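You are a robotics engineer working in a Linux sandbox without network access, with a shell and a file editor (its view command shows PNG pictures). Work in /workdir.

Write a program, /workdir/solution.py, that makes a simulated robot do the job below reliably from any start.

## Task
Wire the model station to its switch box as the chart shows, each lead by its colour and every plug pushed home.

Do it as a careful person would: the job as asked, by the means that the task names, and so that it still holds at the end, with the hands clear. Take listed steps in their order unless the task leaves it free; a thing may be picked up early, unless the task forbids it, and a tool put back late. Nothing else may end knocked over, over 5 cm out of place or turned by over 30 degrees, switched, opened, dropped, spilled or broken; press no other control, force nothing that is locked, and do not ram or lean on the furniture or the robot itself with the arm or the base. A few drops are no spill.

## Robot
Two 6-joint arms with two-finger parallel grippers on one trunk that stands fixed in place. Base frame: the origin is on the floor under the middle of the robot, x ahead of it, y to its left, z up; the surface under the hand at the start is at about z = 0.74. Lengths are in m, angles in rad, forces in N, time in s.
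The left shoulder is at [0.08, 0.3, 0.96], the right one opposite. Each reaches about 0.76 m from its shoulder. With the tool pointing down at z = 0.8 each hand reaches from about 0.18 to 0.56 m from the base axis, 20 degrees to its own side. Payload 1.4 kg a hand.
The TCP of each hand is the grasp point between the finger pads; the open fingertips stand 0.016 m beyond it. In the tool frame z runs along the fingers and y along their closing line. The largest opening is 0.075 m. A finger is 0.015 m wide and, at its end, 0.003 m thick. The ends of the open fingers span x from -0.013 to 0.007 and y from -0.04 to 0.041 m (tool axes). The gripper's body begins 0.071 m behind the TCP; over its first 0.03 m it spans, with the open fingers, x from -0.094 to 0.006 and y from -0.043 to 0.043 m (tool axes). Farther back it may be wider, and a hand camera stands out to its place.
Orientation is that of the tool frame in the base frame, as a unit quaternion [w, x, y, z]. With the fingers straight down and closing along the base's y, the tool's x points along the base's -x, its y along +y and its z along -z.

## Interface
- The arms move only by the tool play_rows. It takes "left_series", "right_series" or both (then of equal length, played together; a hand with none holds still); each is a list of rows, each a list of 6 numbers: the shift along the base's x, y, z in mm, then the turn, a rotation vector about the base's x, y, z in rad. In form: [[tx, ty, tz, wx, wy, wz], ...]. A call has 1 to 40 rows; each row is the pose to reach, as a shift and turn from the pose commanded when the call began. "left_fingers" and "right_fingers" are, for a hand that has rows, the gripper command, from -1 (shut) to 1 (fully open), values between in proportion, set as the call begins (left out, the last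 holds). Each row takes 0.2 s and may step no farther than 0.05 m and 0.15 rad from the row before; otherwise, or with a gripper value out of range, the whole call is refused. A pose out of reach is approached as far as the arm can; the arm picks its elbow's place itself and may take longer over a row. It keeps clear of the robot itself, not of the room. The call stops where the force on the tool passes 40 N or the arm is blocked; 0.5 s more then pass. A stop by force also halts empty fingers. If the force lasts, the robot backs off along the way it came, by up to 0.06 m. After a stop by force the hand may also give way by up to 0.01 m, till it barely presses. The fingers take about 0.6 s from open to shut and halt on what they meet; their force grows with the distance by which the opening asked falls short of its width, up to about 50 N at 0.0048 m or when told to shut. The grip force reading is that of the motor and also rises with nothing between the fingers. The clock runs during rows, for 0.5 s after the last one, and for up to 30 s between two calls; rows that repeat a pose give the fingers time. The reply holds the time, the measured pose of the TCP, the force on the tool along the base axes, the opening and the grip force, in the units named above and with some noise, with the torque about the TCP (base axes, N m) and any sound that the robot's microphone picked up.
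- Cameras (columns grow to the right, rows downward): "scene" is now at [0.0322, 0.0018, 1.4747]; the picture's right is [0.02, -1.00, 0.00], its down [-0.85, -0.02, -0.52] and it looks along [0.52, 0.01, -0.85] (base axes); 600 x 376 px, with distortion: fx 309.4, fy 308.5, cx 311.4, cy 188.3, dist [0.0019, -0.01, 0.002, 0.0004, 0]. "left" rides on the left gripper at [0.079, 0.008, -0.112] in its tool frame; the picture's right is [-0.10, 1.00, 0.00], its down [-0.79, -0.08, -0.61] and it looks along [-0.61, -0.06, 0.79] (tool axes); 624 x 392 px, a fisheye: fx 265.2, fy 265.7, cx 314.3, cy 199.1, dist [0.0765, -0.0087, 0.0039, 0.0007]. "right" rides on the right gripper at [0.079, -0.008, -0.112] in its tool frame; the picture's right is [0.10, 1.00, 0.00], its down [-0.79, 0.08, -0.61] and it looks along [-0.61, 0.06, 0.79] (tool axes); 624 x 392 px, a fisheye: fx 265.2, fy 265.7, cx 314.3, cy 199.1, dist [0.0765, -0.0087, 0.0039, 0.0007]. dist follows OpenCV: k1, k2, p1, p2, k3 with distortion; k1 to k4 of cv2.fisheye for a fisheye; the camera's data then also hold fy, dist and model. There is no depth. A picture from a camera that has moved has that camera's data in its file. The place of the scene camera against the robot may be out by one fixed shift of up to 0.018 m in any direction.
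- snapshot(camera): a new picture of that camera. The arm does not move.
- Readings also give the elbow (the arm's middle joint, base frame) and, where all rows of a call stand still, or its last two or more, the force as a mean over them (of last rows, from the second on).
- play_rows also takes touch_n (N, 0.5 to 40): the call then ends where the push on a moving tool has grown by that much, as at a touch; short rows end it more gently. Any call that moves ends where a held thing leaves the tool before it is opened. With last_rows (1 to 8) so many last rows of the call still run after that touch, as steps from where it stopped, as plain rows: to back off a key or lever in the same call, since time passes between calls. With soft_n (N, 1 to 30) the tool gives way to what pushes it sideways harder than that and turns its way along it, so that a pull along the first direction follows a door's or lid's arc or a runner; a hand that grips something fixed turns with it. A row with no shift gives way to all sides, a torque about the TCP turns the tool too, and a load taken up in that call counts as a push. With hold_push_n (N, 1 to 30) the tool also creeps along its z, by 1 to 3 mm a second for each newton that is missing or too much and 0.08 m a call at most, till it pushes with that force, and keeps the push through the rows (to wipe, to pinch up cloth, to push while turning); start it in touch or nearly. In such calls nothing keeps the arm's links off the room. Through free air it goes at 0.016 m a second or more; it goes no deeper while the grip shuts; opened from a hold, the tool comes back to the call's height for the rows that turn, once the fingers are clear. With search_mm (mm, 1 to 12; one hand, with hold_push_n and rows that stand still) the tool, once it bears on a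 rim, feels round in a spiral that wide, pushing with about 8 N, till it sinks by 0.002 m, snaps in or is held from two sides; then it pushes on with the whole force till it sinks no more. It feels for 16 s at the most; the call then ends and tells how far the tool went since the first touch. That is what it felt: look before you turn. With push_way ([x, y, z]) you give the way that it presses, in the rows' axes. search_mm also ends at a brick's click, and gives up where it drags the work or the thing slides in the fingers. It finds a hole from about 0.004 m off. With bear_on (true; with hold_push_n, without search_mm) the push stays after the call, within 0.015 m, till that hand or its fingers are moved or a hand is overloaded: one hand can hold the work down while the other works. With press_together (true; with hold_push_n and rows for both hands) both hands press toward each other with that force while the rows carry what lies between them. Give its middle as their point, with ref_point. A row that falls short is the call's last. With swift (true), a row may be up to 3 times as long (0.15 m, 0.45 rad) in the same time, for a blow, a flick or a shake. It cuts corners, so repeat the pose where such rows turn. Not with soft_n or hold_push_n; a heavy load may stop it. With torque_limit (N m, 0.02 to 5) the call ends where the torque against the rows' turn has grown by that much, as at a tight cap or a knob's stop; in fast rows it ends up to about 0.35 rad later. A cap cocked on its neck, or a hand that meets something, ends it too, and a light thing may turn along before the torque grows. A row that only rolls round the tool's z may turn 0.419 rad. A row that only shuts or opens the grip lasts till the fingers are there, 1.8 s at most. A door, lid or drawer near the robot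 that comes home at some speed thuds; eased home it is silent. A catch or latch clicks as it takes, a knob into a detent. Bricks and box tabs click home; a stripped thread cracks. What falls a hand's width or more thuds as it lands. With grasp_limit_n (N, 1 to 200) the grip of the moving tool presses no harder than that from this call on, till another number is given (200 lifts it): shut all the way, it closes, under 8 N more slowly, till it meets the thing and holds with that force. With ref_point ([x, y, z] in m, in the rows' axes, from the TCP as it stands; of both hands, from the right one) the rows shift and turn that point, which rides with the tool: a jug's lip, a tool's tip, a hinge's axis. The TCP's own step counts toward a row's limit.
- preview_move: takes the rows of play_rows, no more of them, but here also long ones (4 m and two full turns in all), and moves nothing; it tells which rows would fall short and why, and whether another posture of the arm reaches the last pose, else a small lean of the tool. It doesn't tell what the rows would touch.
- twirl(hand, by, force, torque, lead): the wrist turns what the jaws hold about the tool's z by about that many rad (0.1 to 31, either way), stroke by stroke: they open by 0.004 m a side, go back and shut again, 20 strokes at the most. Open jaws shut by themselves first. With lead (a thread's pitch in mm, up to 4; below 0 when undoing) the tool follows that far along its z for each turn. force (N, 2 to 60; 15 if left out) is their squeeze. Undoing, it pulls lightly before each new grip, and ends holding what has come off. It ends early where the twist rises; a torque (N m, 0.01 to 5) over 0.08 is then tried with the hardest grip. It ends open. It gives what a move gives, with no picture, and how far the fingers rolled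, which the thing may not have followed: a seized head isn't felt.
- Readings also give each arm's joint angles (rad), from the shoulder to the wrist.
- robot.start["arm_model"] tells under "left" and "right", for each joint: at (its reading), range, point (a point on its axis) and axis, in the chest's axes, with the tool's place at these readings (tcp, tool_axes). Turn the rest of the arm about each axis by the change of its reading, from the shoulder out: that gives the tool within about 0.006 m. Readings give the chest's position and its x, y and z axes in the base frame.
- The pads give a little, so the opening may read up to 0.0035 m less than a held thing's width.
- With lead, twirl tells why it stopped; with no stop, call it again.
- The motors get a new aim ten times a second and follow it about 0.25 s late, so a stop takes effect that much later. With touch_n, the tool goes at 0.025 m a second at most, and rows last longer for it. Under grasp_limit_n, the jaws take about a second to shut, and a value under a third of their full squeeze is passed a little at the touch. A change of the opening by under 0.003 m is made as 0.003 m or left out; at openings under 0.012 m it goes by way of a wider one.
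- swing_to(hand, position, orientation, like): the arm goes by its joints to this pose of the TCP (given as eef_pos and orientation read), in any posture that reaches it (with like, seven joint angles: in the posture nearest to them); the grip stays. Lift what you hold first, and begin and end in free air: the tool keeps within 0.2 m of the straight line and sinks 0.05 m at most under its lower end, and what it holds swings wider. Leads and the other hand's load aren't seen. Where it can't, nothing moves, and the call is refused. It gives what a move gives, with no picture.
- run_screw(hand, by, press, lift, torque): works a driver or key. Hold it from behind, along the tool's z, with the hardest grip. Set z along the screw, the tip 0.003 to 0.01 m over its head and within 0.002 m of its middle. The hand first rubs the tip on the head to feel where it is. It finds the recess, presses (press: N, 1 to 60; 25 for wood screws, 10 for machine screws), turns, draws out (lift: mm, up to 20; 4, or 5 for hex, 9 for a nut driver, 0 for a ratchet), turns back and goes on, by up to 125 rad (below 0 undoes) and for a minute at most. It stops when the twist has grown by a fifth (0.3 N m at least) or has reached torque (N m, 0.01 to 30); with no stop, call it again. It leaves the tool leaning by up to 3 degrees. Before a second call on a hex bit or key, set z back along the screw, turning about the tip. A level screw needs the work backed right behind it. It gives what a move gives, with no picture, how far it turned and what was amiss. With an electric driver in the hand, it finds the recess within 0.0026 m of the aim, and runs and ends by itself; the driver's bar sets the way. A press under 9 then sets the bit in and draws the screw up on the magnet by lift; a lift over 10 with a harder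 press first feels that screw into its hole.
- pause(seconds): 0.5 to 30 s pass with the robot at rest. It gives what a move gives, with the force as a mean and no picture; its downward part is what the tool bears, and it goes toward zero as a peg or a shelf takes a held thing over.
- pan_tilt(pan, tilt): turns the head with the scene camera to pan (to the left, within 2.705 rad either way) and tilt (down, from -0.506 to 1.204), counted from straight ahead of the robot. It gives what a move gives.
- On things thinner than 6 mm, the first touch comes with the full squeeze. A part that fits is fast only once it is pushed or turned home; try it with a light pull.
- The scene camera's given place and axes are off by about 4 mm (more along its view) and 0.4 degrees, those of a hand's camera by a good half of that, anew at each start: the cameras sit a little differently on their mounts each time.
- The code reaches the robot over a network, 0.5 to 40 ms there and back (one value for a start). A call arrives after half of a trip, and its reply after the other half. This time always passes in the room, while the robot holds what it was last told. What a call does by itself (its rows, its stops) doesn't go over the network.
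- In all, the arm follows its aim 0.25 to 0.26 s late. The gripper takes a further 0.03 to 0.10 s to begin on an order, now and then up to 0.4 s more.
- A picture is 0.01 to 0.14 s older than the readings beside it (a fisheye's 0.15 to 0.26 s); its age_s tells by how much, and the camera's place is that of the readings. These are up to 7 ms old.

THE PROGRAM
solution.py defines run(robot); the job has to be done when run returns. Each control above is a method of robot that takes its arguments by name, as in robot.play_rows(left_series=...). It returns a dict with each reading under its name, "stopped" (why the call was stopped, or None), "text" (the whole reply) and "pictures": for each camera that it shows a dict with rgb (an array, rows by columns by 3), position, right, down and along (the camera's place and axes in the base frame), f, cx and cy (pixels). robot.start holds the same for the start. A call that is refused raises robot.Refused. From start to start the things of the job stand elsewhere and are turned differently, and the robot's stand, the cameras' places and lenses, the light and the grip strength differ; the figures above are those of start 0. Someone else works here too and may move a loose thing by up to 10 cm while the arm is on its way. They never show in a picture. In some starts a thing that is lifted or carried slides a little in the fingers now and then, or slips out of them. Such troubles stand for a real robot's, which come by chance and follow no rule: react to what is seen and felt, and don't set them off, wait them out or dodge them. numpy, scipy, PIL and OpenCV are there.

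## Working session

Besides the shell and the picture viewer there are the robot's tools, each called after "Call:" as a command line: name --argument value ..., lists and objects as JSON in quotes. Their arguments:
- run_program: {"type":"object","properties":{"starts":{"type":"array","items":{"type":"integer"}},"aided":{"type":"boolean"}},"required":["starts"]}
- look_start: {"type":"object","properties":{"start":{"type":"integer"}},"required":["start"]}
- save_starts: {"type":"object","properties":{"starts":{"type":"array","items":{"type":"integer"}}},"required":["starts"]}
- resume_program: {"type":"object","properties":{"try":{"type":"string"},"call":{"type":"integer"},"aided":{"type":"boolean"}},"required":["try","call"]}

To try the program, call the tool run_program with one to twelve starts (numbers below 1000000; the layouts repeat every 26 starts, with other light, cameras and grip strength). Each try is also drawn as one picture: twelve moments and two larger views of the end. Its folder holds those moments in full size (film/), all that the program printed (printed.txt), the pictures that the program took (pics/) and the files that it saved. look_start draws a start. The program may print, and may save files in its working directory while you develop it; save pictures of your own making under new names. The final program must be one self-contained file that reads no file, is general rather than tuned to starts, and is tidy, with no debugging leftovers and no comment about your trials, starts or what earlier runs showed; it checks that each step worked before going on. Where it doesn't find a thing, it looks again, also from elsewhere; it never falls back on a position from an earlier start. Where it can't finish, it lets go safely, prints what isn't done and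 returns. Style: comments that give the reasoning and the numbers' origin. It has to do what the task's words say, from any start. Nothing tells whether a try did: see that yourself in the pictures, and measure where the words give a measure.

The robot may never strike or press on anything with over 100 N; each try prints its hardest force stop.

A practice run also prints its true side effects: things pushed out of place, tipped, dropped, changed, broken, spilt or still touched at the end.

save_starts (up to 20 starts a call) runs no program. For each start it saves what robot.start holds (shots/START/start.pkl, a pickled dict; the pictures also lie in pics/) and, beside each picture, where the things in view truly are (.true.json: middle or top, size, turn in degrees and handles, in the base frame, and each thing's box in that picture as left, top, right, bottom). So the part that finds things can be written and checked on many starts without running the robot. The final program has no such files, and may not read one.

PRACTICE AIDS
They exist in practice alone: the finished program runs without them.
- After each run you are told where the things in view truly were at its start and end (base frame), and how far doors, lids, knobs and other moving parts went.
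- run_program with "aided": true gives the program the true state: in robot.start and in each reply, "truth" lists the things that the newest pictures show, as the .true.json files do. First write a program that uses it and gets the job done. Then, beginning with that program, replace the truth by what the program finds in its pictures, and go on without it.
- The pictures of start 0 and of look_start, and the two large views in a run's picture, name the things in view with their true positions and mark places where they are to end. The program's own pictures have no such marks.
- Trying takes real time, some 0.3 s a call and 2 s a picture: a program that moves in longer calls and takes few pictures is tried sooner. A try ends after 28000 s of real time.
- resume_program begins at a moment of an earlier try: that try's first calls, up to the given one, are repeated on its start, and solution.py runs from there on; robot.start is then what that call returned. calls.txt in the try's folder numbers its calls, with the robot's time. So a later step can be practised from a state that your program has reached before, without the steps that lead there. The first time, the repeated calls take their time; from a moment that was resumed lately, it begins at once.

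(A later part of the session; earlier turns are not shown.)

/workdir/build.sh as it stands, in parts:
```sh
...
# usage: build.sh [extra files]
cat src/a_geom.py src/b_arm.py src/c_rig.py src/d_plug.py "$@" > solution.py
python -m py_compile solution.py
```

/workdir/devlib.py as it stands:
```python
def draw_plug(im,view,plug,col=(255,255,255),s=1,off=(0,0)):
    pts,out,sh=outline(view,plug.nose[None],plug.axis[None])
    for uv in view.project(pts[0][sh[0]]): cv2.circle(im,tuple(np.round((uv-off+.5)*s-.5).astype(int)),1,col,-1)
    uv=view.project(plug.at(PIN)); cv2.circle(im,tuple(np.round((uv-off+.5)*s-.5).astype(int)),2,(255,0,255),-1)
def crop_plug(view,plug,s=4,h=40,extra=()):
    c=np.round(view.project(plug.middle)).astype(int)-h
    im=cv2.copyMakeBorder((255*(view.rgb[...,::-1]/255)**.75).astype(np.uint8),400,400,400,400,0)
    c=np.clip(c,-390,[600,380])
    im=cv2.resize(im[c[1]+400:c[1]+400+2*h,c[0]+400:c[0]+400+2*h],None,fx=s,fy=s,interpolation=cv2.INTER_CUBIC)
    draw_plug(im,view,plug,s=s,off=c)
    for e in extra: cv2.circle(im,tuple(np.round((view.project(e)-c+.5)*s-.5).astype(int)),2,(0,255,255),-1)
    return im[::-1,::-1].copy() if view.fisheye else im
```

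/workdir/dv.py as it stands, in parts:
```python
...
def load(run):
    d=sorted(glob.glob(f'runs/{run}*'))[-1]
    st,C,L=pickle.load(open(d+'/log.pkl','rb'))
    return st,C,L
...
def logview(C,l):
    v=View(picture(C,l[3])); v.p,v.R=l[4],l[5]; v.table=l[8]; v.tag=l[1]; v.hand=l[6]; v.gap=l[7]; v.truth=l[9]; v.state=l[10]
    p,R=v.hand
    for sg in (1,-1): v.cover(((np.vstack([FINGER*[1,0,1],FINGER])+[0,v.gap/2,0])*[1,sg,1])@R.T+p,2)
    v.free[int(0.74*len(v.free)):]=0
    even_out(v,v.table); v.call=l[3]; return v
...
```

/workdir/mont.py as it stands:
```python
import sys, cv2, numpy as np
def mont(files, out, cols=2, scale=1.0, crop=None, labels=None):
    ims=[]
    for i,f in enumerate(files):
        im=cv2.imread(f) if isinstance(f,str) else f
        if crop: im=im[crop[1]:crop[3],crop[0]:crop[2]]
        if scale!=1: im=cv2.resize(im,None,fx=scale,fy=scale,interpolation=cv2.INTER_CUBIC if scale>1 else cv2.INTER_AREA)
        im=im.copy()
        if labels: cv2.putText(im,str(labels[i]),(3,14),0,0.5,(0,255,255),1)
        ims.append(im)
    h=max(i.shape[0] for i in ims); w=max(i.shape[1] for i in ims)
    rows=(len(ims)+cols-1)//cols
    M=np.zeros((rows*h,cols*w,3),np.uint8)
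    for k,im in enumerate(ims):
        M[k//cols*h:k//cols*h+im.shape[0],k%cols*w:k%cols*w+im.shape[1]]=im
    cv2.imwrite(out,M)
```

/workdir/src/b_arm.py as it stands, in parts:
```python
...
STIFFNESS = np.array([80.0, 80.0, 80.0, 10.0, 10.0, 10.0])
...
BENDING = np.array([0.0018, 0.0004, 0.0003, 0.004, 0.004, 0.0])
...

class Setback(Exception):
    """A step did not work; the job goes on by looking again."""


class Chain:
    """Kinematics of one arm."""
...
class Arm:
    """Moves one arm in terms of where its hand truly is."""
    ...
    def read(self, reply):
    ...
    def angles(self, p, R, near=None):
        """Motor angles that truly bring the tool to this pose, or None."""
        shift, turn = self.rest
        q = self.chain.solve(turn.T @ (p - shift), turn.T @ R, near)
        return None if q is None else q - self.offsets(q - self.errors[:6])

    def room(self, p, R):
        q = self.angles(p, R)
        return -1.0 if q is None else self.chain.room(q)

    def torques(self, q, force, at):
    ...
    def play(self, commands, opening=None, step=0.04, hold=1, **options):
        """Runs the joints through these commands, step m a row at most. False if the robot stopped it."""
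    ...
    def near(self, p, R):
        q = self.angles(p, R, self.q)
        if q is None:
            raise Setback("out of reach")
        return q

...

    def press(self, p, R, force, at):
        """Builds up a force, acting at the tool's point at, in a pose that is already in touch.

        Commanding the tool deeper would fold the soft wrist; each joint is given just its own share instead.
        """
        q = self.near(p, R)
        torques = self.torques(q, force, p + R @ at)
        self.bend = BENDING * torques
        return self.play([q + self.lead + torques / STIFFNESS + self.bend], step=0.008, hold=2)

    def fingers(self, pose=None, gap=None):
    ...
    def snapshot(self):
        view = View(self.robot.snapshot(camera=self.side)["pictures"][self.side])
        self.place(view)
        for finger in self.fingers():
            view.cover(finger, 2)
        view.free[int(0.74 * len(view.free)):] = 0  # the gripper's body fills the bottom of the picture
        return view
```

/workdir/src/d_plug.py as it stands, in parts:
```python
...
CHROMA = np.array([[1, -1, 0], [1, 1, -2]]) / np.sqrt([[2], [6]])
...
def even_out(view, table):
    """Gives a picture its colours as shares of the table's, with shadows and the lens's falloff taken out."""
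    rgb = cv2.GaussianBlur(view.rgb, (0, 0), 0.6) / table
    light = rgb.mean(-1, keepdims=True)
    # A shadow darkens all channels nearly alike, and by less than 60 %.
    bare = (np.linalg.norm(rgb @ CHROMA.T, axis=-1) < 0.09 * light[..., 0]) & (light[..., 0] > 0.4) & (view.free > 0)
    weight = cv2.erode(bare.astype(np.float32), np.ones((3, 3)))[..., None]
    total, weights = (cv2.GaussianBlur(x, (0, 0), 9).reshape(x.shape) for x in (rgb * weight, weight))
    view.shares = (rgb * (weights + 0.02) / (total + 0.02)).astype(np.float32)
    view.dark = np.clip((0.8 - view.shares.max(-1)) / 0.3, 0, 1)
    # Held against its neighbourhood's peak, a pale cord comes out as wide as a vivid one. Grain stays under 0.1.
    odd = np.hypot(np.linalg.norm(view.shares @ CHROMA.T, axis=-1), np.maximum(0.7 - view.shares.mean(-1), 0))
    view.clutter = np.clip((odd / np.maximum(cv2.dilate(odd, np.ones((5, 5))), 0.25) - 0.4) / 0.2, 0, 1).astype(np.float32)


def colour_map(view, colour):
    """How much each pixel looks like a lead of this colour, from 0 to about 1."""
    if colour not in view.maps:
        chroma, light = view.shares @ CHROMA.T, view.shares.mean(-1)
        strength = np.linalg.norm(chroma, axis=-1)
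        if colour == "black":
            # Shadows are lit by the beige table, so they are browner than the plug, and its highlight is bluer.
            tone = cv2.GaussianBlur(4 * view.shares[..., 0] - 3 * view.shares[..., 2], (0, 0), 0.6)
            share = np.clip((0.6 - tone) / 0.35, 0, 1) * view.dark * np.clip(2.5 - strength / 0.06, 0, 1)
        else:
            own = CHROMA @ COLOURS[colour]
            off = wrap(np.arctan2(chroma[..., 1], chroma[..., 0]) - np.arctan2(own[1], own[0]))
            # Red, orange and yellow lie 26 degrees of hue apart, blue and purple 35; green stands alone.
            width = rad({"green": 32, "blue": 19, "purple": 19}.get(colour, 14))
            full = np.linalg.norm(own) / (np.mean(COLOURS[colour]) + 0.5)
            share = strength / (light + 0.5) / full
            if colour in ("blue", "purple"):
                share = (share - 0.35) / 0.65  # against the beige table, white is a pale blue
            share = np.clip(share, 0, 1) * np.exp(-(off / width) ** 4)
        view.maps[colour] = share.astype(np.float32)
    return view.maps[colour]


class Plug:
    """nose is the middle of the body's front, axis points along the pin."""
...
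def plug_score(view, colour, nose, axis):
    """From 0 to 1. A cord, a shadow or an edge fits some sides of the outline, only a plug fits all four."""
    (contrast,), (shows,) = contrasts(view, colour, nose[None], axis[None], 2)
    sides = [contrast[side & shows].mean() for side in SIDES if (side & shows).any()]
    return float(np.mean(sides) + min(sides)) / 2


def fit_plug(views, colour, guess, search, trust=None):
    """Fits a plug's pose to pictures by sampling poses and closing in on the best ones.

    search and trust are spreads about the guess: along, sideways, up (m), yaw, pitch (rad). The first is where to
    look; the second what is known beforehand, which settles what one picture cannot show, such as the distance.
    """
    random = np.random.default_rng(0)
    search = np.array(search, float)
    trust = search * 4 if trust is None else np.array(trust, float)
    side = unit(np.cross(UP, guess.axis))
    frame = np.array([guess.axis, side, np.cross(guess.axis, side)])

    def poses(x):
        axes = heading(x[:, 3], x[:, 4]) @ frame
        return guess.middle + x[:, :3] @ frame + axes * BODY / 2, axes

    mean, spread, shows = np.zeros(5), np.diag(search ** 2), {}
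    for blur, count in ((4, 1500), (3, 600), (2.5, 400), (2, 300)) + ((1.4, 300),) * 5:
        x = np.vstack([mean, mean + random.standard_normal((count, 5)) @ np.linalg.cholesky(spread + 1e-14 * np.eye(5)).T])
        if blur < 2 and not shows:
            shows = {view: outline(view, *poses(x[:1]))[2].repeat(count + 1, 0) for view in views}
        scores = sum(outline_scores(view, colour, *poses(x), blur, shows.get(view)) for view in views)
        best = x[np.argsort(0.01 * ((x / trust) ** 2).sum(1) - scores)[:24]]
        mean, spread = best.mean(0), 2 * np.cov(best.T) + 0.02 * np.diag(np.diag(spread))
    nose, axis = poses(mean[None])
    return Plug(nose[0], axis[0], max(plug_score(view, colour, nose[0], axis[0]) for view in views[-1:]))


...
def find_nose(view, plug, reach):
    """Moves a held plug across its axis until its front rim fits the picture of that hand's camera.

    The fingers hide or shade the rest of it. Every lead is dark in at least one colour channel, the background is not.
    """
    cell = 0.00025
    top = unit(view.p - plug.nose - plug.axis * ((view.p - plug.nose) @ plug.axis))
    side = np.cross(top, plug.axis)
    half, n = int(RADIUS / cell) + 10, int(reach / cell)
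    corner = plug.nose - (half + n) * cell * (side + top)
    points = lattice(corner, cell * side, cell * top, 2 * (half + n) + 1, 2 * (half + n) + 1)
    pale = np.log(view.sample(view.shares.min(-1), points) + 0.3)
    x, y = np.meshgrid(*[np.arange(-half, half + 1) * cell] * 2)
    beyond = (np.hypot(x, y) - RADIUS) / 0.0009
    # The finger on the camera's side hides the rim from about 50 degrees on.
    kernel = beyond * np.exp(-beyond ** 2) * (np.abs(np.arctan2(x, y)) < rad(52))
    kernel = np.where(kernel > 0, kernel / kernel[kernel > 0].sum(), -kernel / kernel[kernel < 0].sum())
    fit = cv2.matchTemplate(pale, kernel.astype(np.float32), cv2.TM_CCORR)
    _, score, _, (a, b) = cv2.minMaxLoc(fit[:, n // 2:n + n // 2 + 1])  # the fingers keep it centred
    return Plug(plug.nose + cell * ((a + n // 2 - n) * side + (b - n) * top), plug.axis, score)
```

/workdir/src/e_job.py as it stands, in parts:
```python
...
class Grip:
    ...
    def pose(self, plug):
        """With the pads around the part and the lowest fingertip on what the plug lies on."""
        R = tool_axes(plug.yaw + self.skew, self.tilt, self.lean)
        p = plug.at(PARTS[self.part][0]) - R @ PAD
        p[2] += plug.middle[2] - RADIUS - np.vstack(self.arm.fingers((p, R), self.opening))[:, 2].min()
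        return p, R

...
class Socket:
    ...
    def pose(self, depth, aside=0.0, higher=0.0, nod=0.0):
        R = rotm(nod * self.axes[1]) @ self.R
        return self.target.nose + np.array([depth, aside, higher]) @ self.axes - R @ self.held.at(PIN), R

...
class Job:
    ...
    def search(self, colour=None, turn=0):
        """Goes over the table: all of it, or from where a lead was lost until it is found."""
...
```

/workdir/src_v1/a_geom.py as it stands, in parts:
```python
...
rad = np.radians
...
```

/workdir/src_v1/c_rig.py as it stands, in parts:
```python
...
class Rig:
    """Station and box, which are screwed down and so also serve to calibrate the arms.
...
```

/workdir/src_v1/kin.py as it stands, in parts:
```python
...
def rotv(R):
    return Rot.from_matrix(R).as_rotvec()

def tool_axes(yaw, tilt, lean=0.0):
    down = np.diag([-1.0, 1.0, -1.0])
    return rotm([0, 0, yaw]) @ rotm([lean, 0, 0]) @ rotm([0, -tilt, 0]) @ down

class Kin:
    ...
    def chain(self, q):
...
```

Call:
run_program --starts '[8]' --aided true

```text
start 8: the program ran to its end; ended at 4 s after 72 calls; force stops 0; side effects: none; picture: runs/015_start8/film.png
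truly, at the start (base frame, m): red lead middle [0.2, 0.232, 0.743]; red plug middle [0.195, 0.14, 0.746], turned -177.0 degrees; red plug middle [0.235, 0.146, 0.746], turned 15.0 degrees; yellow lead middle [0.243, 0.305, 0.743]; yellow plug middle [0.242, 0.213, 0.746], turned 16.0 degrees; yellow plug middle [0.281, 0.221, 0.746], turned 174.0 degrees; green lead middle [0.366, 0.272, 0.743]; green plug middle [0.321, 0.191, 0.746], turned 157.0 degrees; green plug middle [0.36, 0.18, 0.746], turned 157.0 degrees; blue lead middle [0.515, 0.352, 0.743]; blue plug middle [0.496, 0.262, 0.746], turned 5.0 degrees; blue plug middle [0.536, 0.263, 0.746], turned 29.0 degrees; orange lead middle [0.195, -0.408, 0.743]; orange plug middle [0.177, -0.318, 0.746], turned 6.0 degrees; orange plug middle [0.217, -0.319, 0.746], turned 6.0 degrees; black lead middle [0.312, -0.468, 0.743]
truly, at the end (base frame, m): red lead middle [0.2, 0.232, 0.743]; red plug middle [0.195, 0.14, 0.746], turned -177.0 degrees; red plug middle [0.235, 0.146, 0.746], turned 15.0 degrees; yellow lead middle [0.243, 0.305, 0.743]; yellow plug middle [0.242, 0.213, 0.746], turned 16.0 degrees; yellow plug middle [0.281, 0.221, 0.746], turned 174.0 degrees; green lead middle [0.366, 0.272, 0.743]; green plug middle [0.321, 0.191, 0.746], turned 157.0 degrees; green plug middle [0.36, 0.18, 0.746], turned 157.0 degrees; blue lead middle [0.515, 0.352, 0.743]; blue plug middle [0.496, 0.262, 0.746], turned 5.0 degrees; blue plug middle [0.536, 0.263, 0.746], turned 29.0 degrees; orange lead middle [0.195, -0.408, 0.743]; orange plug middle [0.177, -0.318, 0.746], turned 6.0 degrees; orange plug middle [0.217, -0.319, 0.746], turned 6.0 degrees; black lead middle [0.312, -0.468, 0.743]
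```

```bash
cd /workdir; head -c 2500 runs/015_start8/dev.txt; echo; python - <<'E'
import pickle
for s in (4,8,16,19,21):
    st=pickle.load(open(f'shots/{s}/start.pkl','rb')); print(s,st['chest position'],[k for k in st if k not in('pictures',)][:0], st['arm_model']['left']['point'][0])
E
```

```text
left hand would fall short: row 37, 38, 39, 40 (row 37: the arm would meet the robot's body; short by 0.006 m and 0.0 rad; no clear posture reaches the last pose from here) dict_keys(['stopped', 'text', 'left hand would fall short', 'truth', 'pictures'])
POSE 0.0 0.77 0 0 0 left hand would fall short: row 37, 38, 39, 40 (row 37: the arm would meet the robot's body; short by 0.006 m and 0.0 rad; no clear posture reaches the last pose from here)
POSE 0.0 0.77 0 15 0 left hand would fall short: row 13, 14, 15, 16, 17, 18, 19, 20, 21, 22, 23, 24, 25, 26, 27, 28, 29, 30, 31, 32, 33, 34, 35, 36, 37, 38, 39, 40 (row 13: the arm would meet the robot's body; short by 0.004 m and 0.0 rad; no clear posture reaches the last pose from here)
POSE 0.0 0.77 0 35 0 left hand would fall short: row 7, 8, 9, 10, 11, 12, 13, 14, 15, 16, 17, 18, 19, 20, 21, 22, 23, 24, 25, 26, 27, 28, 29, 30, 31, 32, 33, 34, 35, 36, 37, 38, 39, 40 (row 7: the arm would meet the robot's body; short by 0.003 m and 0.0 rad; no clear posture reaches the last pose from here)
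POSE 0.0 0.77 -45 35 0 left hand would fall short: row 17, 18, 19, 20, 21, 22, 23, 24, 25, 26, 27, 28, 29, 30, 31, 32, 33, 34, 35, 36, 37, 38, 39, 40 (row 17: the arm would meet the robot's body; short by 0.008 m and 0.0 rad; no clear posture reaches the last pose from here)
POSE 0.0 0.77 -90 35 0 left hand would fall short: row 26, 27, 28, 29, 30, 31, 32, 33, 34, 35, 36, 37, 38, 39, 40 (row 26: the arm would meet the robot's body; short by 0.007 m and 0.0 rad; no clear posture reaches the last pose from here)
POSE 0.0 0.77 -90 0 0 left hand would fall short: row 26, 27, 28, 29, 30, 31, 32, 33, 34, 35, 36, 37, 38, 39, 40 (row 26: the arm would meet the robot's body; short by 0.007 m and 0.0 rad; no clear posture reaches the last pose from here)
POSE 0.0 0.85 0 0 0 left hand would fall short: row 37, 38, 39, 40 (row 37: the arm would meet the robot's body; short by 0.006 m and 0.0 rad; no clear posture reaches the last pose from here)
POSE 0.0 0.85 0 15 0 left hand would fall short: row 37, 38, 39, 40 (row 37: the arm would meet the robot's body; short by 0.008 m and 0.0 rad; no clear posture reaches the last pose from here)
POSE 0.0 0.85 0 35 0 left hand would fall short: row 36, 37, 38, 39, 40 (row 36: the arm would meet the robot's body; short by 0.007 m and 0.0 rad; no clear posture reaches the last pose from here)
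POSE 0.0 0.85 -45 35 0 left hand would fall short: row 30, 31, 32, 33, 34, 35, 36, 37, 38, 39, 40 (row 30: the a
4 [0.0001, 0.0001, 0.9599] [] [0.06, 0.3, -0.0409]
8 [-0.0002, -0.0001, 0.9601] [] [0.06, 0.3, -0.0409]
16 [-0.0001, -0.0, 0.96] [] [0.06, 0.3, -0.0409]
19 [0.0, 0.0001, 0.96] [] [0.06, 0.3, -0.0409]
21 [0.0001, 0.0, 0.9601] [] [0.06, 0.3, -0.0409]
```

View /workdir/runs/015_start8/film.png

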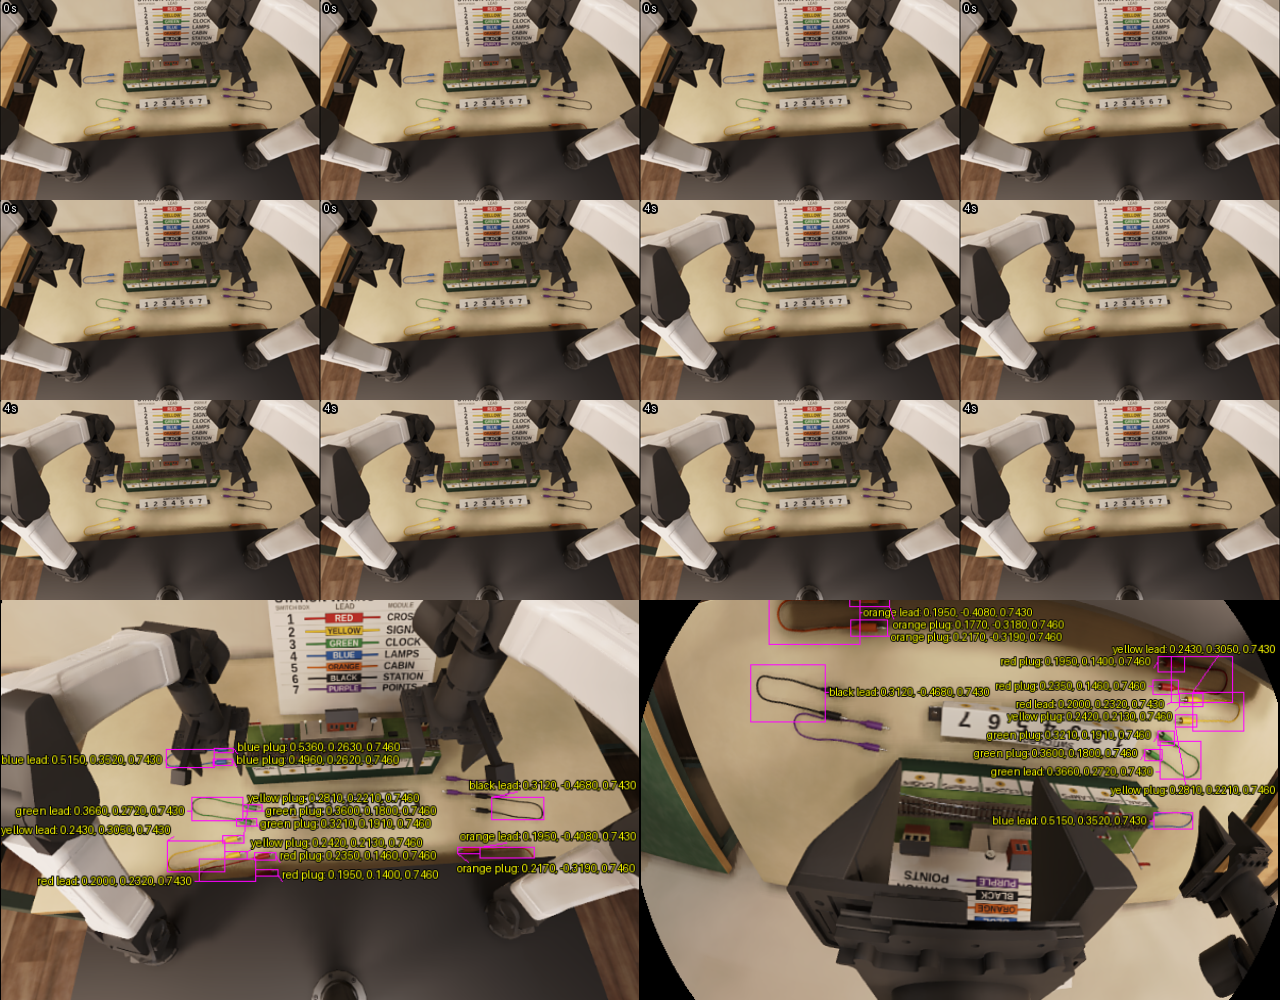

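```bash
cd /workdir; python - <<'E'
from dv import *
import re
for l in open('runs/015_start8/dev.txt'):
    if l.startswith('POSE'):
        w=l.split(); y,z,yaw,tilt,lean=map(float,w[1:6])
        m=re.search(r'\(row (\d+): ([^;]*)',l)
        if not m: print(y,z,yaw,tilt,lean,'free'); continue
        x=0.345-0.005*(int(m[1])-1); R=tool_axes(rad(yaw),rad(tilt),rad(lean))
        cam=np.array([x,y,z])+R@[.079,.008,-.112]
        print(y,z,yaw,tilt,lean,'x %.3f'%x,'cam',cam.round(3),m[2][-22:])
E
```

```text
0.0 0.77 0.0 0.0 0.0 x 0.165 cam [0.086 0.008 0.882]  meet the robot's body
0.0 0.77 0.0 15.0 0.0 x 0.285 cam [0.18  0.008 0.858]  meet the robot's body
0.0 0.77 0.0 35.0 0.0 x 0.315 cam [0.186 0.008 0.816]  meet the robot's body
0.0 0.77 -45.0 35.0 0.0 x 0.265 cam [0.179 0.097 0.816]  meet the robot's body
0.0 0.77 -90.0 35.0 0.0 x 0.220 cam [0.228 0.129 0.816]  meet the robot's body
0.0 0.77 -90.0 0.0 0.0 x 0.220 cam [0.228 0.079 0.882]  meet the robot's body
0.0 0.85 0.0 0.0 0.0 x 0.165 cam [0.086 0.008 0.962]  meet the robot's body
0.0 0.85 0.0 15.0 0.0 x 0.165 cam [0.06  0.008 0.938]  meet the robot's body
0.0 0.85 0.0 35.0 0.0 x 0.170 cam [0.041 0.008 0.896]  meet the robot's body
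0.0 0.85 -45.0 35.0 0.0 x 0.200 cam [0.114 0.097 0.896]  meet the robot's body
0.0 0.85 -90.0 35.0 0.0 x 0.205 cam [0.213 0.129 0.896]  meet the robot's body
0.0 0.85 -90.0 0.0 0.0 x 0.270 cam [0.278 0.079 0.962] uld meet the other arm
0.15 0.752 0.0 0.0 0.0 x 0.245 cam [0.166 0.158 0.864]  meet the robot's body
0.15 0.752 0.0 15.0 0.0 x 0.290 cam [0.185 0.158 0.84 ]  meet the robot's body
0.15 0.752 0.0 35.0 0.0 x 0.310 cam [0.181 0.158 0.798]  meet the robot's body
0.15 0.752 0.0 35.0 -30.0 x 0.310 cam [0.181 0.18  0.788]  meet the robot's body
0.15 0.752 -45.0 35.0 0.0 x 0.265 cam [0.179 0.247 0.798]  meet the robot's body
0.15 0.752 -90.0 35.0 0.0 x 0.220 cam [0.228 0.279 0.798]  meet the robot's body
0.15 0.752 -90.0 0.0 0.0 x 0.220 cam [0.228 0.229 0.864]  meet the robot's body
0.15 0.77 0.0 0.0 0.0 x 0.165 cam [0.086 0.158 0.882]  meet the robot's body
0.15 0.77 0.0 15.0 0.0 x 0.285 cam [0.18  0.158 0.858]  meet the robot's body
0.15 0.77 0.0 35.0 0.0 x 0.315 cam [0.186 0.158 0.816]  meet the robot's body
0.15 0.77 0.0 35.0 -30.0 x 0.315 cam [0.186 0.18  0.806]  meet the robot's body
0.15 0.77 -45.0 35.0 0.0 x 0.265 cam [0.179 0.247 0.816]  meet the robot's body
0.15 0.77 -90.0 35.0 0.0 x 0.220 cam [0.228 0.279 0.816]  meet the robot's body
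0.15 0.77 -90.0 0.0 0.0 x 0.220 cam [0.228 0.229 0.882]  meet the robot's body
0.15 0.8 0.0 0.0 0.0 x 0.165 cam [0.086 0.158 0.912]  meet the robot's body
0.15 0.8 0.0 15.0 0.0 x 0.180 cam [0.075 0.158 0.888]  meet the robot's body
0.15 0.8 0.0 35.0 0.0 x 0.315 cam [0.186 0.158 0.846]  meet the robot's body
0.15 0.8 0.0 35.0 -30.0 x 0.315 cam [0.186 0.18  0.836]  meet the robot's body
0.15 0.8 -45.0 35.0 0.0 x 0.265 cam [0.179 0.247 0.846]  meet the robot's body
0.15 0.8 -90.0 35.0 0.0 x 0.220 cam [0.228 0.279 0.846]  meet the robot's body
0.15 0.8 -90.0 0.0 0.0 x 0.220 cam [0.228 0.229 0.912]  meet the robot's body
0.15 0.85 0.0 0.0 0.0 x 0.165 cam [0.086 0.158 0.962]  meet the robot's body
0.15 0.85 0.0 15.0 0.0 x 0.165 cam [0.06  0.158 0.938]  meet the robot's body
0.15 0.85 0.0 35.0 0.0 x 0.170 cam [0.041 0.158 0.896]  meet the robot's body
0.15 0.85 0.0 35.0 -30.0 x 0.195 cam [0.066 0.18  0.886]  meet the robot's body
0.15 0.85 -45.0 35.0 0.0 x 0.200 cam [0.114 0.247 0.896]  meet the robot's body
0.15 0.85 -90.0 35.0 0.0 x 0.205 cam [0.213 0.279 0.896]  meet the robot's body
0.15 0.85 -90.0 0.0 0.0 x 0.205 cam [0.213 0.229 0.962]  meet the robot's body
0.15 0.9 0.0 0.0 0.0 free
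0.15 0.9 0.0 15.0 0.0 free
0.15 0.9 0.0 35.0 0.0 free
0.15 0.9 0.0 35.0 -30.0 free
0.15 0.9 -45.0 35.0 0.0 x 0.215 cam [0.129 0.247 0.946]  meet the robot's body
0.15 0.9 -90.0 35.0 0.0 free
0.15 0.9 -90.0 0.0 0.0 free
0.3 0.77 0.0 0.0 0.0 x 0.200 cam [0.121 0.308 0.882]  meet the robot's body
0.3 0.77 0.0 15.0 0.0 x 0.285 cam [0.18  0.308 0.858]  meet the robot's body
0.3 0.77 0.0 35.0 0.0 x 0.315 cam [0.186 0.308 0.816]  meet the robot's body
0.3 0.77 -45.0 35.0 0.0 x 0.265 cam [0.179 0.397 0.816]  meet the robot's body
0.3 0.77 -90.0 35.0 0.0 x 0.220 cam [0.228 0.429 0.816]  meet the robot's body
0.3 0.77 -90.0 0.0 0.0 x 0.220 cam [0.228 0.379 0.882]  meet the robot's body
0.3 0.85 0.0 0.0 0.0 x 0.220 cam [0.141 0.308 0.962]  meet the robot's body
0.3 0.85 0.0 15.0 0.0 x 0.250 cam [0.145 0.308 0.938]  meet the robot's body
0.3 0.85 0.0 35.0 0.0 x 0.250 cam [0.121 0.308 0.896]  meet the robot's body
0.3 0.85 -45.0 35.0 0.0 x 0.200 cam [0.114 0.397 0.896]  meet the robot's body
0.3 0.85 -90.0 35.0 0.0 x 0.205 cam [0.213 0.429 0.896]  meet the robot's body
0.3 0.85 -90.0 0.0 0.0 x 0.205 cam [0.213 0.379 0.962]  meet the robot's body
0.45 0.77 0.0 0.0 0.0 x 0.165 cam [0.086 0.458 0.882]  meet the robot's body
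0.45 0.77 0.0 15.0 0.0 x 0.185 cam [0.08  0.458 0.858]  meet the robot's body
0.45 0.77 0.0 35.0 0.0 x 0.210 cam [0.081 0.458 0.816]  meet the robot's body
0.45 0.77 -45.0 35.0 0.0 x 0.230 cam [0.144 0.547 0.816]  meet the robot's body
0.45 0.77 -90.0 35.0 0.0 x 0.345 cam [0.353 0.579 0.816] (1 is at the shoulder)
0.45 0.77 -90.0 0.0 0.0 x 0.250 cam [0.258 0.529 0.882] (1 is at the shoulder)
0.45 0.85 0.0 0.0 0.0 x 0.165 cam [0.086 0.458 0.962]  meet the robot's body
0.45 0.85 0.0 15.0 0.0 x 0.165 cam [0.06  0.458 0.938]  meet the robot's body
0.45 0.85 0.0 35.0 0.0 x 0.170 cam [0.041 0.458 0.896]  meet the robot's body
0.45 0.85 -45.0 35.0 0.0 x 0.200 cam [0.114 0.547 0.896]  meet the robot's body
0.45 0.85 -90.0 35.0 0.0 x 0.345 cam [0.353 0.579 0.896] (1 is at the shoulder)
0.45 0.85 -90.0 0.0 0.0 x 0.250 cam [0.258 0.529 0.962] (1 is at the shoulder)
```

```bash
cd /workdir
python - <<'E'
from dv import *
# lag and torque at high pushes; tip deviation in descents
st,C,L=load('014_start21')
ch={s:Chain(st['arm_model'][s],np.array(st['chest position'])) for s in('left','right')}
for l in L:
    if l[0]=='move':
        c=ch[l[1]]; a,b=c.pose(l[2]),c.pose(l[3]); lag=np.linalg.norm(a[0]-b[0])
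        if lag>0.115: print(l[4]+1,l[1],b[0].round(2),'lag %.3f'%lag,'ang %.2f'%np.linalg.norm(rotv(a[1]@b[1].T)),((l[2]-l[3])*STIFFNESS).round(1),C[l[4]][2][l[1]+'_force'])
E
cat > t37.py <<'E'
from dv import *
st,C,L=load(sys.argv[1])
V=[l for l in L if l[0]=='view']
ims=[];lab=[]
for c in map(int,sys.argv[2:]):
    l=min(V,key=lambda l:abs(l[3]+1-c)); v=logview(C,l)
    im=(255*(v.rgb[...,::-1]/255)**.75).astype(np.uint8)[::-1,::-1][110:,60:-60]
    tone=cv2.GaussianBlur(4*v.shares[...,0]-3*v.shares[...,2],(0,0),0.6)
    odd=np.hypot(np.linalg.norm(v.shares@CHROMA.T,axis=-1),np.clip(np.minimum(0.85-tone,0.75-v.shares.mean(-1)),0,1))
    c2=np.clip((odd/np.maximum(cv2.dilate(odd,np.ones((5,5))),0.3)-0.45)/0.2,0,1)
    f=lambda m:cv2.cvtColor((m*200*v.free+40*v.free).astype(np.uint8),cv2.COLOR_GRAY2BGR)[::-1,::-1][110:,60:-60].copy()
    ims+=[im.copy(),f(v.clutter),f(c2)];lab+=[l[3]+1,'','']
mont(ims,'v/a.png',3,1.0,labels=lab)
E
python t37.py 014_start4 560 1434 314 170
```

```text
94 left [0.46 0.14 0.77] lag 0.118 ang 0.39 [-2.  -3.  -5.8 -2.7  0.8 -0.1] [-15.0, 1.7, -0.9]
155 left [0.56 0.04 0.81] lag 0.123 ang 0.43 [-3.8 -2.3 -4.8 -3.1  1.1 -0. ] [-12.2, -1.7, 0.5]
383 left [0.56 0.1  0.81] lag 0.130 ang 0.45 [-2.9 -2.4 -5.6 -3.3  0.9 -0. ] [-14.4, -0.5, -3.1]
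384 left [0.56 0.1  0.82] lag 0.154 ang 0.53 [-3.5 -2.8 -6.4 -4.   1.  -0.1] [-17.8, 0.8, -1.0]
492 left [0.56 0.29 0.81] lag 0.122 ang 0.42 [-0.1 -2.1 -5.2 -3.2  0.1 -0. ] [-11.3, -0.9, -1.4]
568 right [ 0.46 -0.03  0.77] lag 0.122 ang 0.43 [-4.7 -2.6 -4.9 -2.9  1.5 -0. ] [-14.2, 1.1, 1.6]
569 right [ 0.46 -0.03  0.77] lag 0.145 ang 0.51 [-5.7 -2.9 -6.1 -3.5  1.8 -0. ] [-21.7, -1.4, 0.4]
570 right [ 0.46 -0.03  0.77] lag 0.168 ang 0.60 [-6.5 -3.6 -6.6 -4.1  2.1 -0.1] [-23.1, -0.9, 1.1]
580 right [ 0.46 -0.03  0.76] lag 0.125 ang 0.44 [-5.1 -2.9 -5.2 -2.9  1.6 -0. ] [-17.1, 0.4, 0.4]
581 right [ 0.46 -0.03  0.77] lag 0.171 ang 0.60 [-6.9 -3.9 -7.6 -3.9  2.1  0. ] [-20.0, 1.7, -2.7]
591 right [ 0.46 -0.03  0.76] lag 0.126 ang 0.45 [-4.6 -3.2 -4.5 -3.   1.8 -0. ] [-15.8, 0.9, 0.6]
592 right [ 0.46 -0.03  0.76] lag 0.169 ang 0.61 [-6.2 -4.3 -6.  -4.1  2.3 -0.1] [-20.1, 0.6, -0.3]
809 right [ 0.46 -0.03  0.76] lag 0.119 ang 0.43 [-4.4 -2.8 -4.2 -3.   1.5 -0. ] [-16.3, -0.4, 0.2]
810 right [ 0.46 -0.03  0.76] lag 0.143 ang 0.51 [-5.3 -3.3 -5.4 -3.5  1.8 -0. ] [-18.6, 0.4, -0.6]
811 right [ 0.46 -0.03  0.76] lag 0.165 ang 0.60 [-6.1 -3.9 -5.9 -4.1  2.1  0. ] [-22.0, 0.5, -0.2]
821 right [ 0.46 -0.03  0.76] lag 0.126 ang 0.45 [-4.6 -3.4 -4.8 -2.9  1.7 -0. ] [-20.0, -3.0, 0.8]
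822 right [ 0.46 -0.03  0.77] lag 0.173 ang 0.61 [-6.5 -4.3 -7.1 -4.   2.2  0. ] [-23.7, -0.1, 0.2]
829 right [ 0.46 -0.03  0.76] lag 0.123 ang 0.44 [-4.4 -3.3 -4.1 -3.   1.7 -0. ] [-14.2, 1.8, 0.7]
830 right [ 0.46 -0.03  0.76] lag 0.167 ang 0.60 [-6.  -4.1 -6.3 -4.   2.3  0. ] [-22.0, 0.2, 0.2]
953 left [0.56 0.16 0.81] lag 0.117 ang 0.40 [-1.9 -1.3 -6.  -3.   0.5 -0.1] [-18.1, -0.1, -0.5]
1011 left [0.45 0.23 0.77] lag 0.128 ang 0.43 [-0.9 -1.9 -6.7 -3.2  0.5 -0.1] [-14.2, 0.7, -1.3]
1022 left [0.45 0.23 0.77] lag 0.143 ang 0.49 [-1.1 -2.3 -6.9 -3.7  0.4 -0. ] [-19.7, 1.3, 0.8]
1023 left [0.46 0.23 0.77] lag 0.168 ang 0.56 [-1.2 -3.1 -8.5 -4.1  0.5 -0. ] [-19.4, 0.2, 0.1]
1072 left [0.56 0.23 0.81] lag 0.122 ang 0.42 [-1.  -2.  -5.5 -3.2  0.3 -0.1] [-14.2, -0.1, -0.7]
1320 right [ 0.46 -0.03  0.76] lag 0.119 ang 0.42 [-4.3 -3.3 -4.4 -2.8  1.6 -0. ] [-15.4, 1.0, 0.5]
1447 left [0.56 0.16 0.81] lag 0.116 ang 0.40 [-1.8 -1.2 -5.7 -3.1  0.6 -0.1] [-18.5, 0.9, 0.5]
1458 left [0.56 0.16 0.81] lag 0.138 ang 0.47 [-2.1 -2.6 -6.2 -3.5  0.7 -0.1] [-16.0, 0.2, -0.8]
1459 left [0.56 0.16 0.81] lag 0.163 ang 0.55 [-2.5 -3.  -7.2 -4.2  0.8 -0.2] [-20.1, -0.3, 0.3]
1460 left [0.56 0.16 0.81] lag 0.188 ang 0.64 [-2.9 -3.5 -8.3 -4.8  0.9 -0.1] [-21.5, -0.4, 0.6]
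1470 left [0.56 0.16 0.81] lag 0.138 ang 0.47 [-2.2 -2.1 -6.7 -3.6  0.6 -0.1] [-20.8, 1.4, -0.6]
1471 left [0.56 0.16 0.81] lag 0.189 ang 0.65 [-3.  -3.1 -8.4 -5.   0.9 -0.1] [-26.0, 2.1, 0.7]
1481 left [0.56 0.16 0.81] lag 0.137 ang 0.47 [-2.  -3.1 -5.  -3.7  0.7 -0.1] [-13.1, -1.7, 0.2]
1482 left [0.56 0.16 0.81] lag 0.187 ang 0.64 [-2.8 -3.8 -7.3 -4.9  0.9 -0.2] [-19.9, -1.2, 0.1]
```

View /workdir/v/a.png

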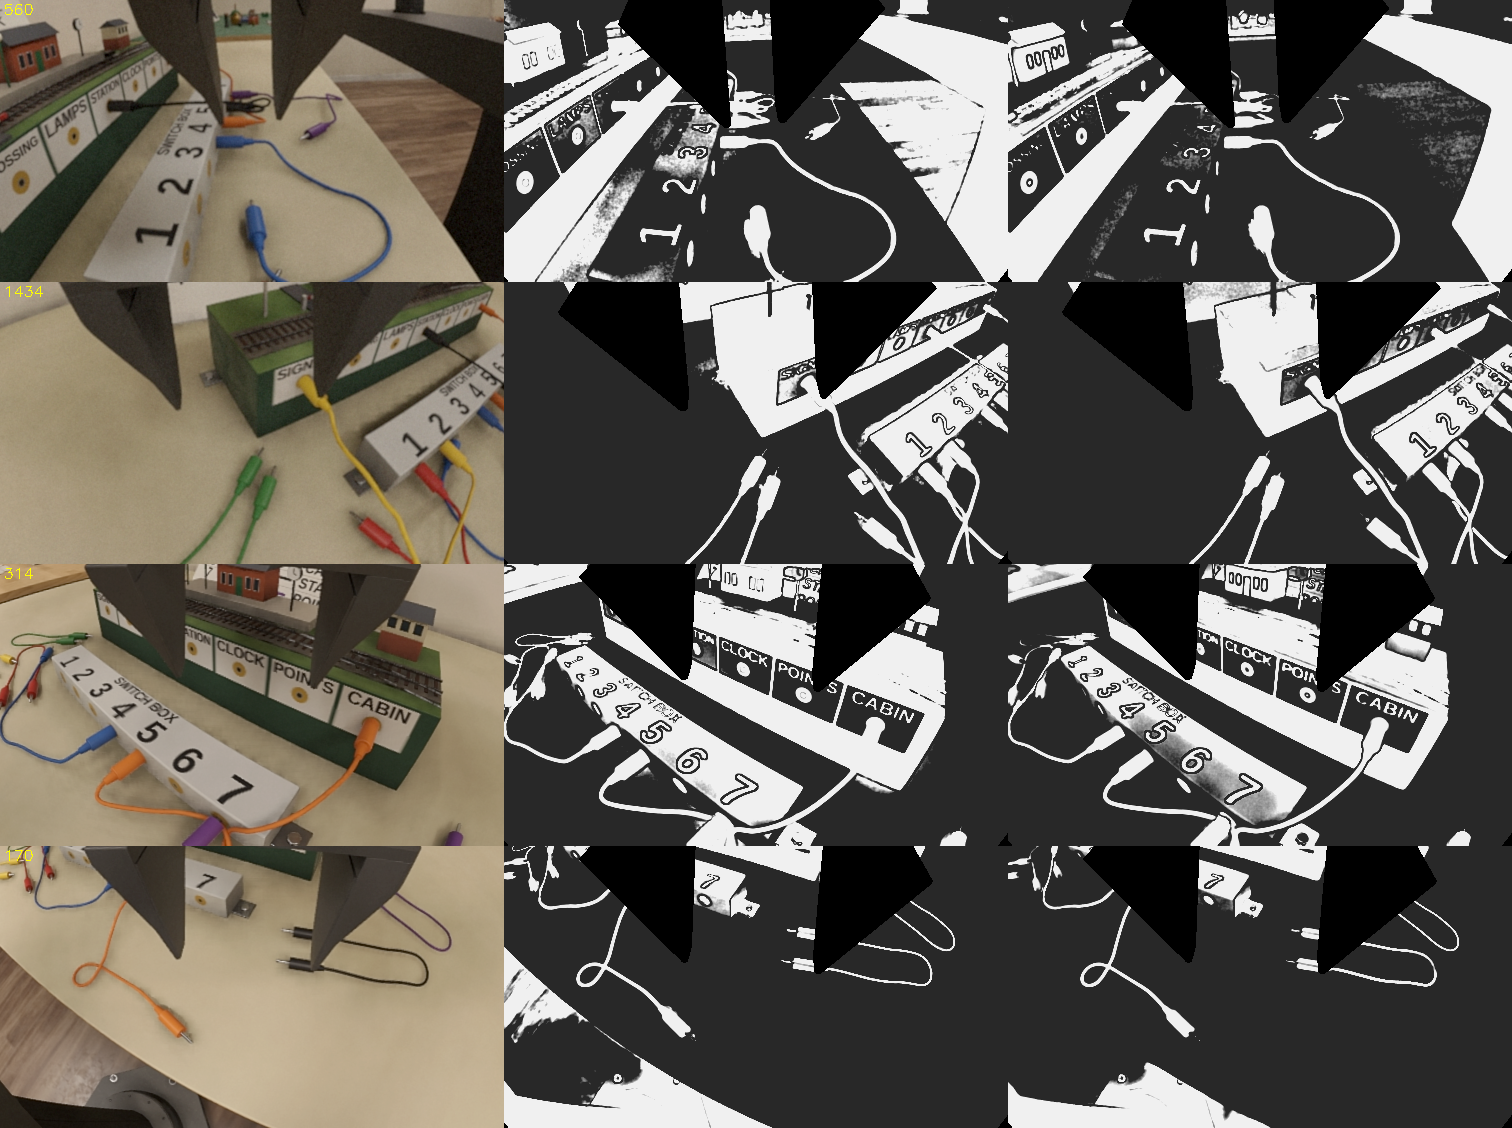

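```bash
cd /workdir; cp -r src src_v2; python - <<'E'
import re
def sub(f,a,b,n=1):
    s=open(f).read(); assert s.count(a)>=1,(f,a); open(f,'w').write(s.replace(a,b) if n==0 else s.replace(a,b,n))
f='src/b_arm.py'
sub(f,'''

class Setback''','''# The gripper's body, and last the hand's camera and its bracket, which count as balls of 30 mm radius.
HAND = np.array([[x, y, z] for x in (-0.094, 0.006) for y in (-0.043, 0, 0.043) for z in (-0.071, -0.11)]
                + [[0.079, 0, -0.112], [0.04, 0, -0.12]])


class Setback''')
sub(f,'''    def room(self, p, R):
        q = self.angles(p, R)
        return -1.0 if q is None else self.chain.room(q)
''','''    def hull(self, pose, gap):
        """Points on the hand, the fingers' first, and how far it reaches around each."""
        p, R = pose
        fingers = np.vstack(self.fingers(pose, gap))
        points = np.vstack([fingers, (fingers + np.roll(fingers, 2, 0)) / 2, HAND @ R.T + p])
        return points, np.r_[np.zeros(len(points) - 2), 0.03, 0.03]

    def spare(self, q, gap=0.028):
        """How far the hand stays off the robot's own body, both truly and by the readings, which the robot goes by.

        The plate and the shoulders on it are as large as preview_move takes them to be.
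        """
        points, radii = map(np.concatenate, zip(self.hull(self.chain.pose(q), gap), self.hull(self.pose(q), gap)))
        x, y, z = points.T
        plate = np.linalg.norm(np.maximum([x - 0.16, np.abs(y) - 0.41, z - 0.848], 0), axis=0)
        shoulder = np.linalg.norm(np.maximum([np.hypot(x - 0.06, np.abs(y) - 0.3) - 0.06, z - 1.0], 0), axis=0)
        return (np.minimum(plate, shoulder) - radii).min()

    def room(self, p, R, gap=0.028):
        """rad left to the joints' limits, with 0.1 m of room to the robot's body counted as one; -1 out of reach."""
        q = self.angles(p, R)
        return -1.0 if q is None else min(self.chain.room(q), self.spare(q, gap) / 0.1)
''')
sub(f,'''    def press(self, p, R, force, at):
        """Builds up a force, acting at the tool's point at, in a pose that is already in touch.

        Commanding the tool deeper would fold the soft wrist; each joint is given just its own share instead.
        """
        q = self.near(p, R)
        torques = self.torques(q, force, p + R @ at)
        self.bend = BENDING * torques
        return self.play([q + self.lead + torques / STIFFNESS + self.bend], step=0.008, hold=2)
''','''    def press(self, p, R, force, at, step=0.008):
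        """Builds up a force, acting at the tool's point at, in a pose that is already in touch.

        Commanding the tool deeper would fold the soft wrist; each joint is given just its own share instead.
        """
        q = self.near(p, R)
        torques = self.torques(q, force, p + R @ at)
        self.bend = BENDING * torques
        return self.play([q + self.lead + torques / STIFFNESS + self.bend], step=step, hold=2)

    def strength(self, q, way, at):
        """The hardest push in N, up to 30. The robot takes an arm that lags by 0.2 m for blocked."""
        give = self.torques(q, way, at) * (1 / STIFFNESS + BENDING)
        here = self.chain.pose(q)[0]
        return next((force for force in range(30, 0, -1) if self.chain.room(q + force * give) > 0.03
                     and np.linalg.norm(self.chain.pose(q + force * give)[0] - here) < 0.182), 0)
''')
sub(f,'''        view.free[int(0.74 * len(view.free)):] = 0  # the gripper's body fills the bottom of the picture
''','''        # The gripper's body fills the middle of the picture's bottom.
        rows, cols = view.free.shape
        view.free[int(0.74 * rows):, int(0.2 * cols):int(0.8 * cols)] = 0
''')
sub('dv.py',"v.free[int(0.74*len(v.free)):]=0","v.free[int(0.74*len(v.free)):,125:499]=0")
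f='src/d_plug.py'
sub(f,'''    odd = np.hypot(np.linalg.norm(view.shares @ CHROMA.T, axis=-1), np.maximum(0.7 - view.shares.mean(-1), 0))
    view.clutter = np.clip((odd / np.maximum(cv2.dilate(odd, np.ones((5, 5))), 0.25) - 0.4) / 0.2, 0, 1).astype(np.float32)
''','''    odd = np.hypot(np.linalg.norm(view.shares @ CHROMA.T, axis=-1),
                   np.clip(np.minimum(0.85 - view.warmth, 0.75 - view.shares.mean(-1)), 0, 1))
    view.clutter = np.clip((odd / np.maximum(cv2.dilate(odd, np.ones((5, 5))), 0.3) - 0.45) / 0.2, 0, 1).astype(np.float32)
''')
sub(f,'''    # Held against its''','''    # Shadows are lit by the beige table, so they are browner than a black plug, and its highlight is bluer.
    view.warmth = cv2.GaussianBlur(4 * view.shares[..., 0] - 3 * view.shares[..., 2], (0, 0), 0.6)
    # Held against its''')
sub(f,'''            # Shadows are lit by the beige table, so they are browner than the plug, and its highlight is bluer.
            tone = cv2.GaussianBlur(4 * view.shares[..., 0] - 3 * view.shares[..., 2], (0, 0), 0.6)
            share = np.clip((0.6 - tone)''','''            share = np.clip((0.6 - view.warmth)''')
sub(f,"max(plug_score(view, colour, nose[0], axis[0]) for view in views[-1:]))","plug_score(views[-1], colour, nose[0], axis[0]))")
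sub(f,'''    _, score, _, (a, b) = cv2.minMaxLoc(fit[:, n // 2:n + n // 2 + 1])  # the fingers keep it centred
    return Plug(plug.nose + cell * ((a + n // 2 - n) * side + (b - n) * top), plug.axis, score)''','''    _, score, _, (a, b) = cv2.minMaxLoc(fit[:, n - 5:n + 6])  # the fingers keep it centred to about a millimetre
    return Plug(plug.nose + cell * ((a - 5) * side + (b - n) * top), plug.axis, score)''')
E
cat > t38.py <<'E'
from dv import *
class Rb:
    def __init__(s,st): s.start=st
for run in ('014_start4','014_start21','012','011'):
    st,C,L=load(run); V=[l for l in L if l[0]=='view']
    arms=[Arm(Rb(st),s) for s in('left','right')]; rig=Rig(arms); rig.state=V[-1][10]
    for arm in arms:
        out=[]
        for t in (0,7,15,25,35,45):
            R=tool_axes(0,rad(t)); d=max(.012,.0225-.0004*t)
            p=np.array([.321-.028-d,0.04*arm.sign,.758])-R@[.001,0,.011]
            q=arm.angles(p,R); pn,Rn=arm.chain.pose(q)
            out.append((t,round(arm.spare(q,.011)*1000),arm.strength(q,np.array([1.,0,0]),p+[.03,0,-.01])))
        print(run,arm.side,((pn+Rn@[.079,0,-.112]-p-R@[.079,0,-.112])*1000).round(),out)
for x,y,z in ((.33,.3,.758),(.33,.15,.758),(.42,.2,.758),(.47,0,.758),(.47,.2,.758),(.575,.28,.7975),(.575,.04,.7975),(.43,.2,.7975)):
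    arm=arms[0]; out=[]
    for t in (0,7,15,25,35,45):
        R=tool_axes(0,rad(t)); p=np.array([x-.012,y,z])-R@[.001,0,.011]; q=arm.angles(p,R)
        out.append(None if q is None else arm.strength(q,np.array([1.,0,0]),p+[.03,0,-.01]))
    print(x,y,z,out)
E
python t38.py; python - <<'E'
from dv import *
st,C,L=load('014_start4'); print(C[523][2]['text'][:600])
E
```

```text
014_start4 left [-2.  4. -3.] [(0, 14, 24), (7, -2, 25), (15, -20, 25), (25, -30, 28), (35, -30, 30), (45, -30, 30)]
014_start4 right [-2. -6. -1.] [(0, 16, 24), (7, 1, 24), (15, -17, 25), (25, -30, 27), (35, -30, 30), (45, -30, 30)]
014_start21 left [-6. -6. -1.] [(0, 12, 24), (7, -3, 25), (15, -22, 26), (25, -30, 28), (35, -30, 30), (45, -30, 30)]
014_start21 right [ 5. -9. -6.] [(0, 16, 24), (7, 1, 24), (15, -17, 25), (25, -30, 27), (35, -30, 30), (45, -30, 30)]
012 left [-2.  5. -3.] [(0, 14, 24), (7, -2, 24), (15, -20, 25), (25, -30, 28), (35, -30, 30), (45, -30, 30)]
012 right [-2. -6. -1.] [(0, 16, 24), (7, 1, 24), (15, -17, 25), (25, -30, 27), (35, -30, 30), (45, -30, 30)]
011 left [-1.  2. -2.] [(0, 16, 24), (7, 1, 24), (15, -18, 25), (25, -30, 28), (35, -30, 30), (45, -30, 30)]
011 right [-2. -7. -2.] [(0, 16, 24), (7, 1, 24), (15, -17, 25), (25, -30, 27), (35, -30, 30), (45, -30, 30)]
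0.33 0.3 0.758 [19, 18, 18, 18, 19, 20]
0.33 0.15 0.758 [21, 20, 21, 22, 24, 28]
0.42 0.2 0.758 [20, 19, 19, 19, 20, 22]
0.47 0 0.758 [None, 22, 21, 22, 23, 26]
0.47 0.2 0.758 [20, 20, 19, 19, 19, 21]
0.575 0.28 0.7975 [None, 22, 20, 20, 20, 20]
0.575 0.04 0.7975 [None, None, None, 22, 22, 24]
0.43 0.2 0.7975 [21, 20, 20, 20, 21, 22]
time_s: 684.2
left_eef_pos: [0.2665, 0.449, 0.9997]
left_orientation: [-0.02, 0.019, 1.0, 0.0]
left_force: [0.2, -0.3, -0.1]
left_ft_torque: [-0.02, -0.03, 0.01]
left_finger_gap: 0.0748
left_grip_force: 0.1
left_joint angles: [-0.52, 0.103, 0.0, 1.646, 1.428, 1.59, -0.559]
left_elbow: [0.1008, 0.3229, 1.2231]
right_eef_pos: [0.3159, -0.0394, 0.7932]
right_orientation: [0.272, 0.001, 0.962, -0.007]
right_force: [-1.5, -4.4, -0.9]
right_ft_torque: [0.04, 0.04, 0.13]
right_finger_gap: 0.0108
right_grip_force: 58.8
right_joint angles: [0.906, 0.414, 0.0, 2.159, 0.218, 2.005, 0.827]
right_elbow: [0
```

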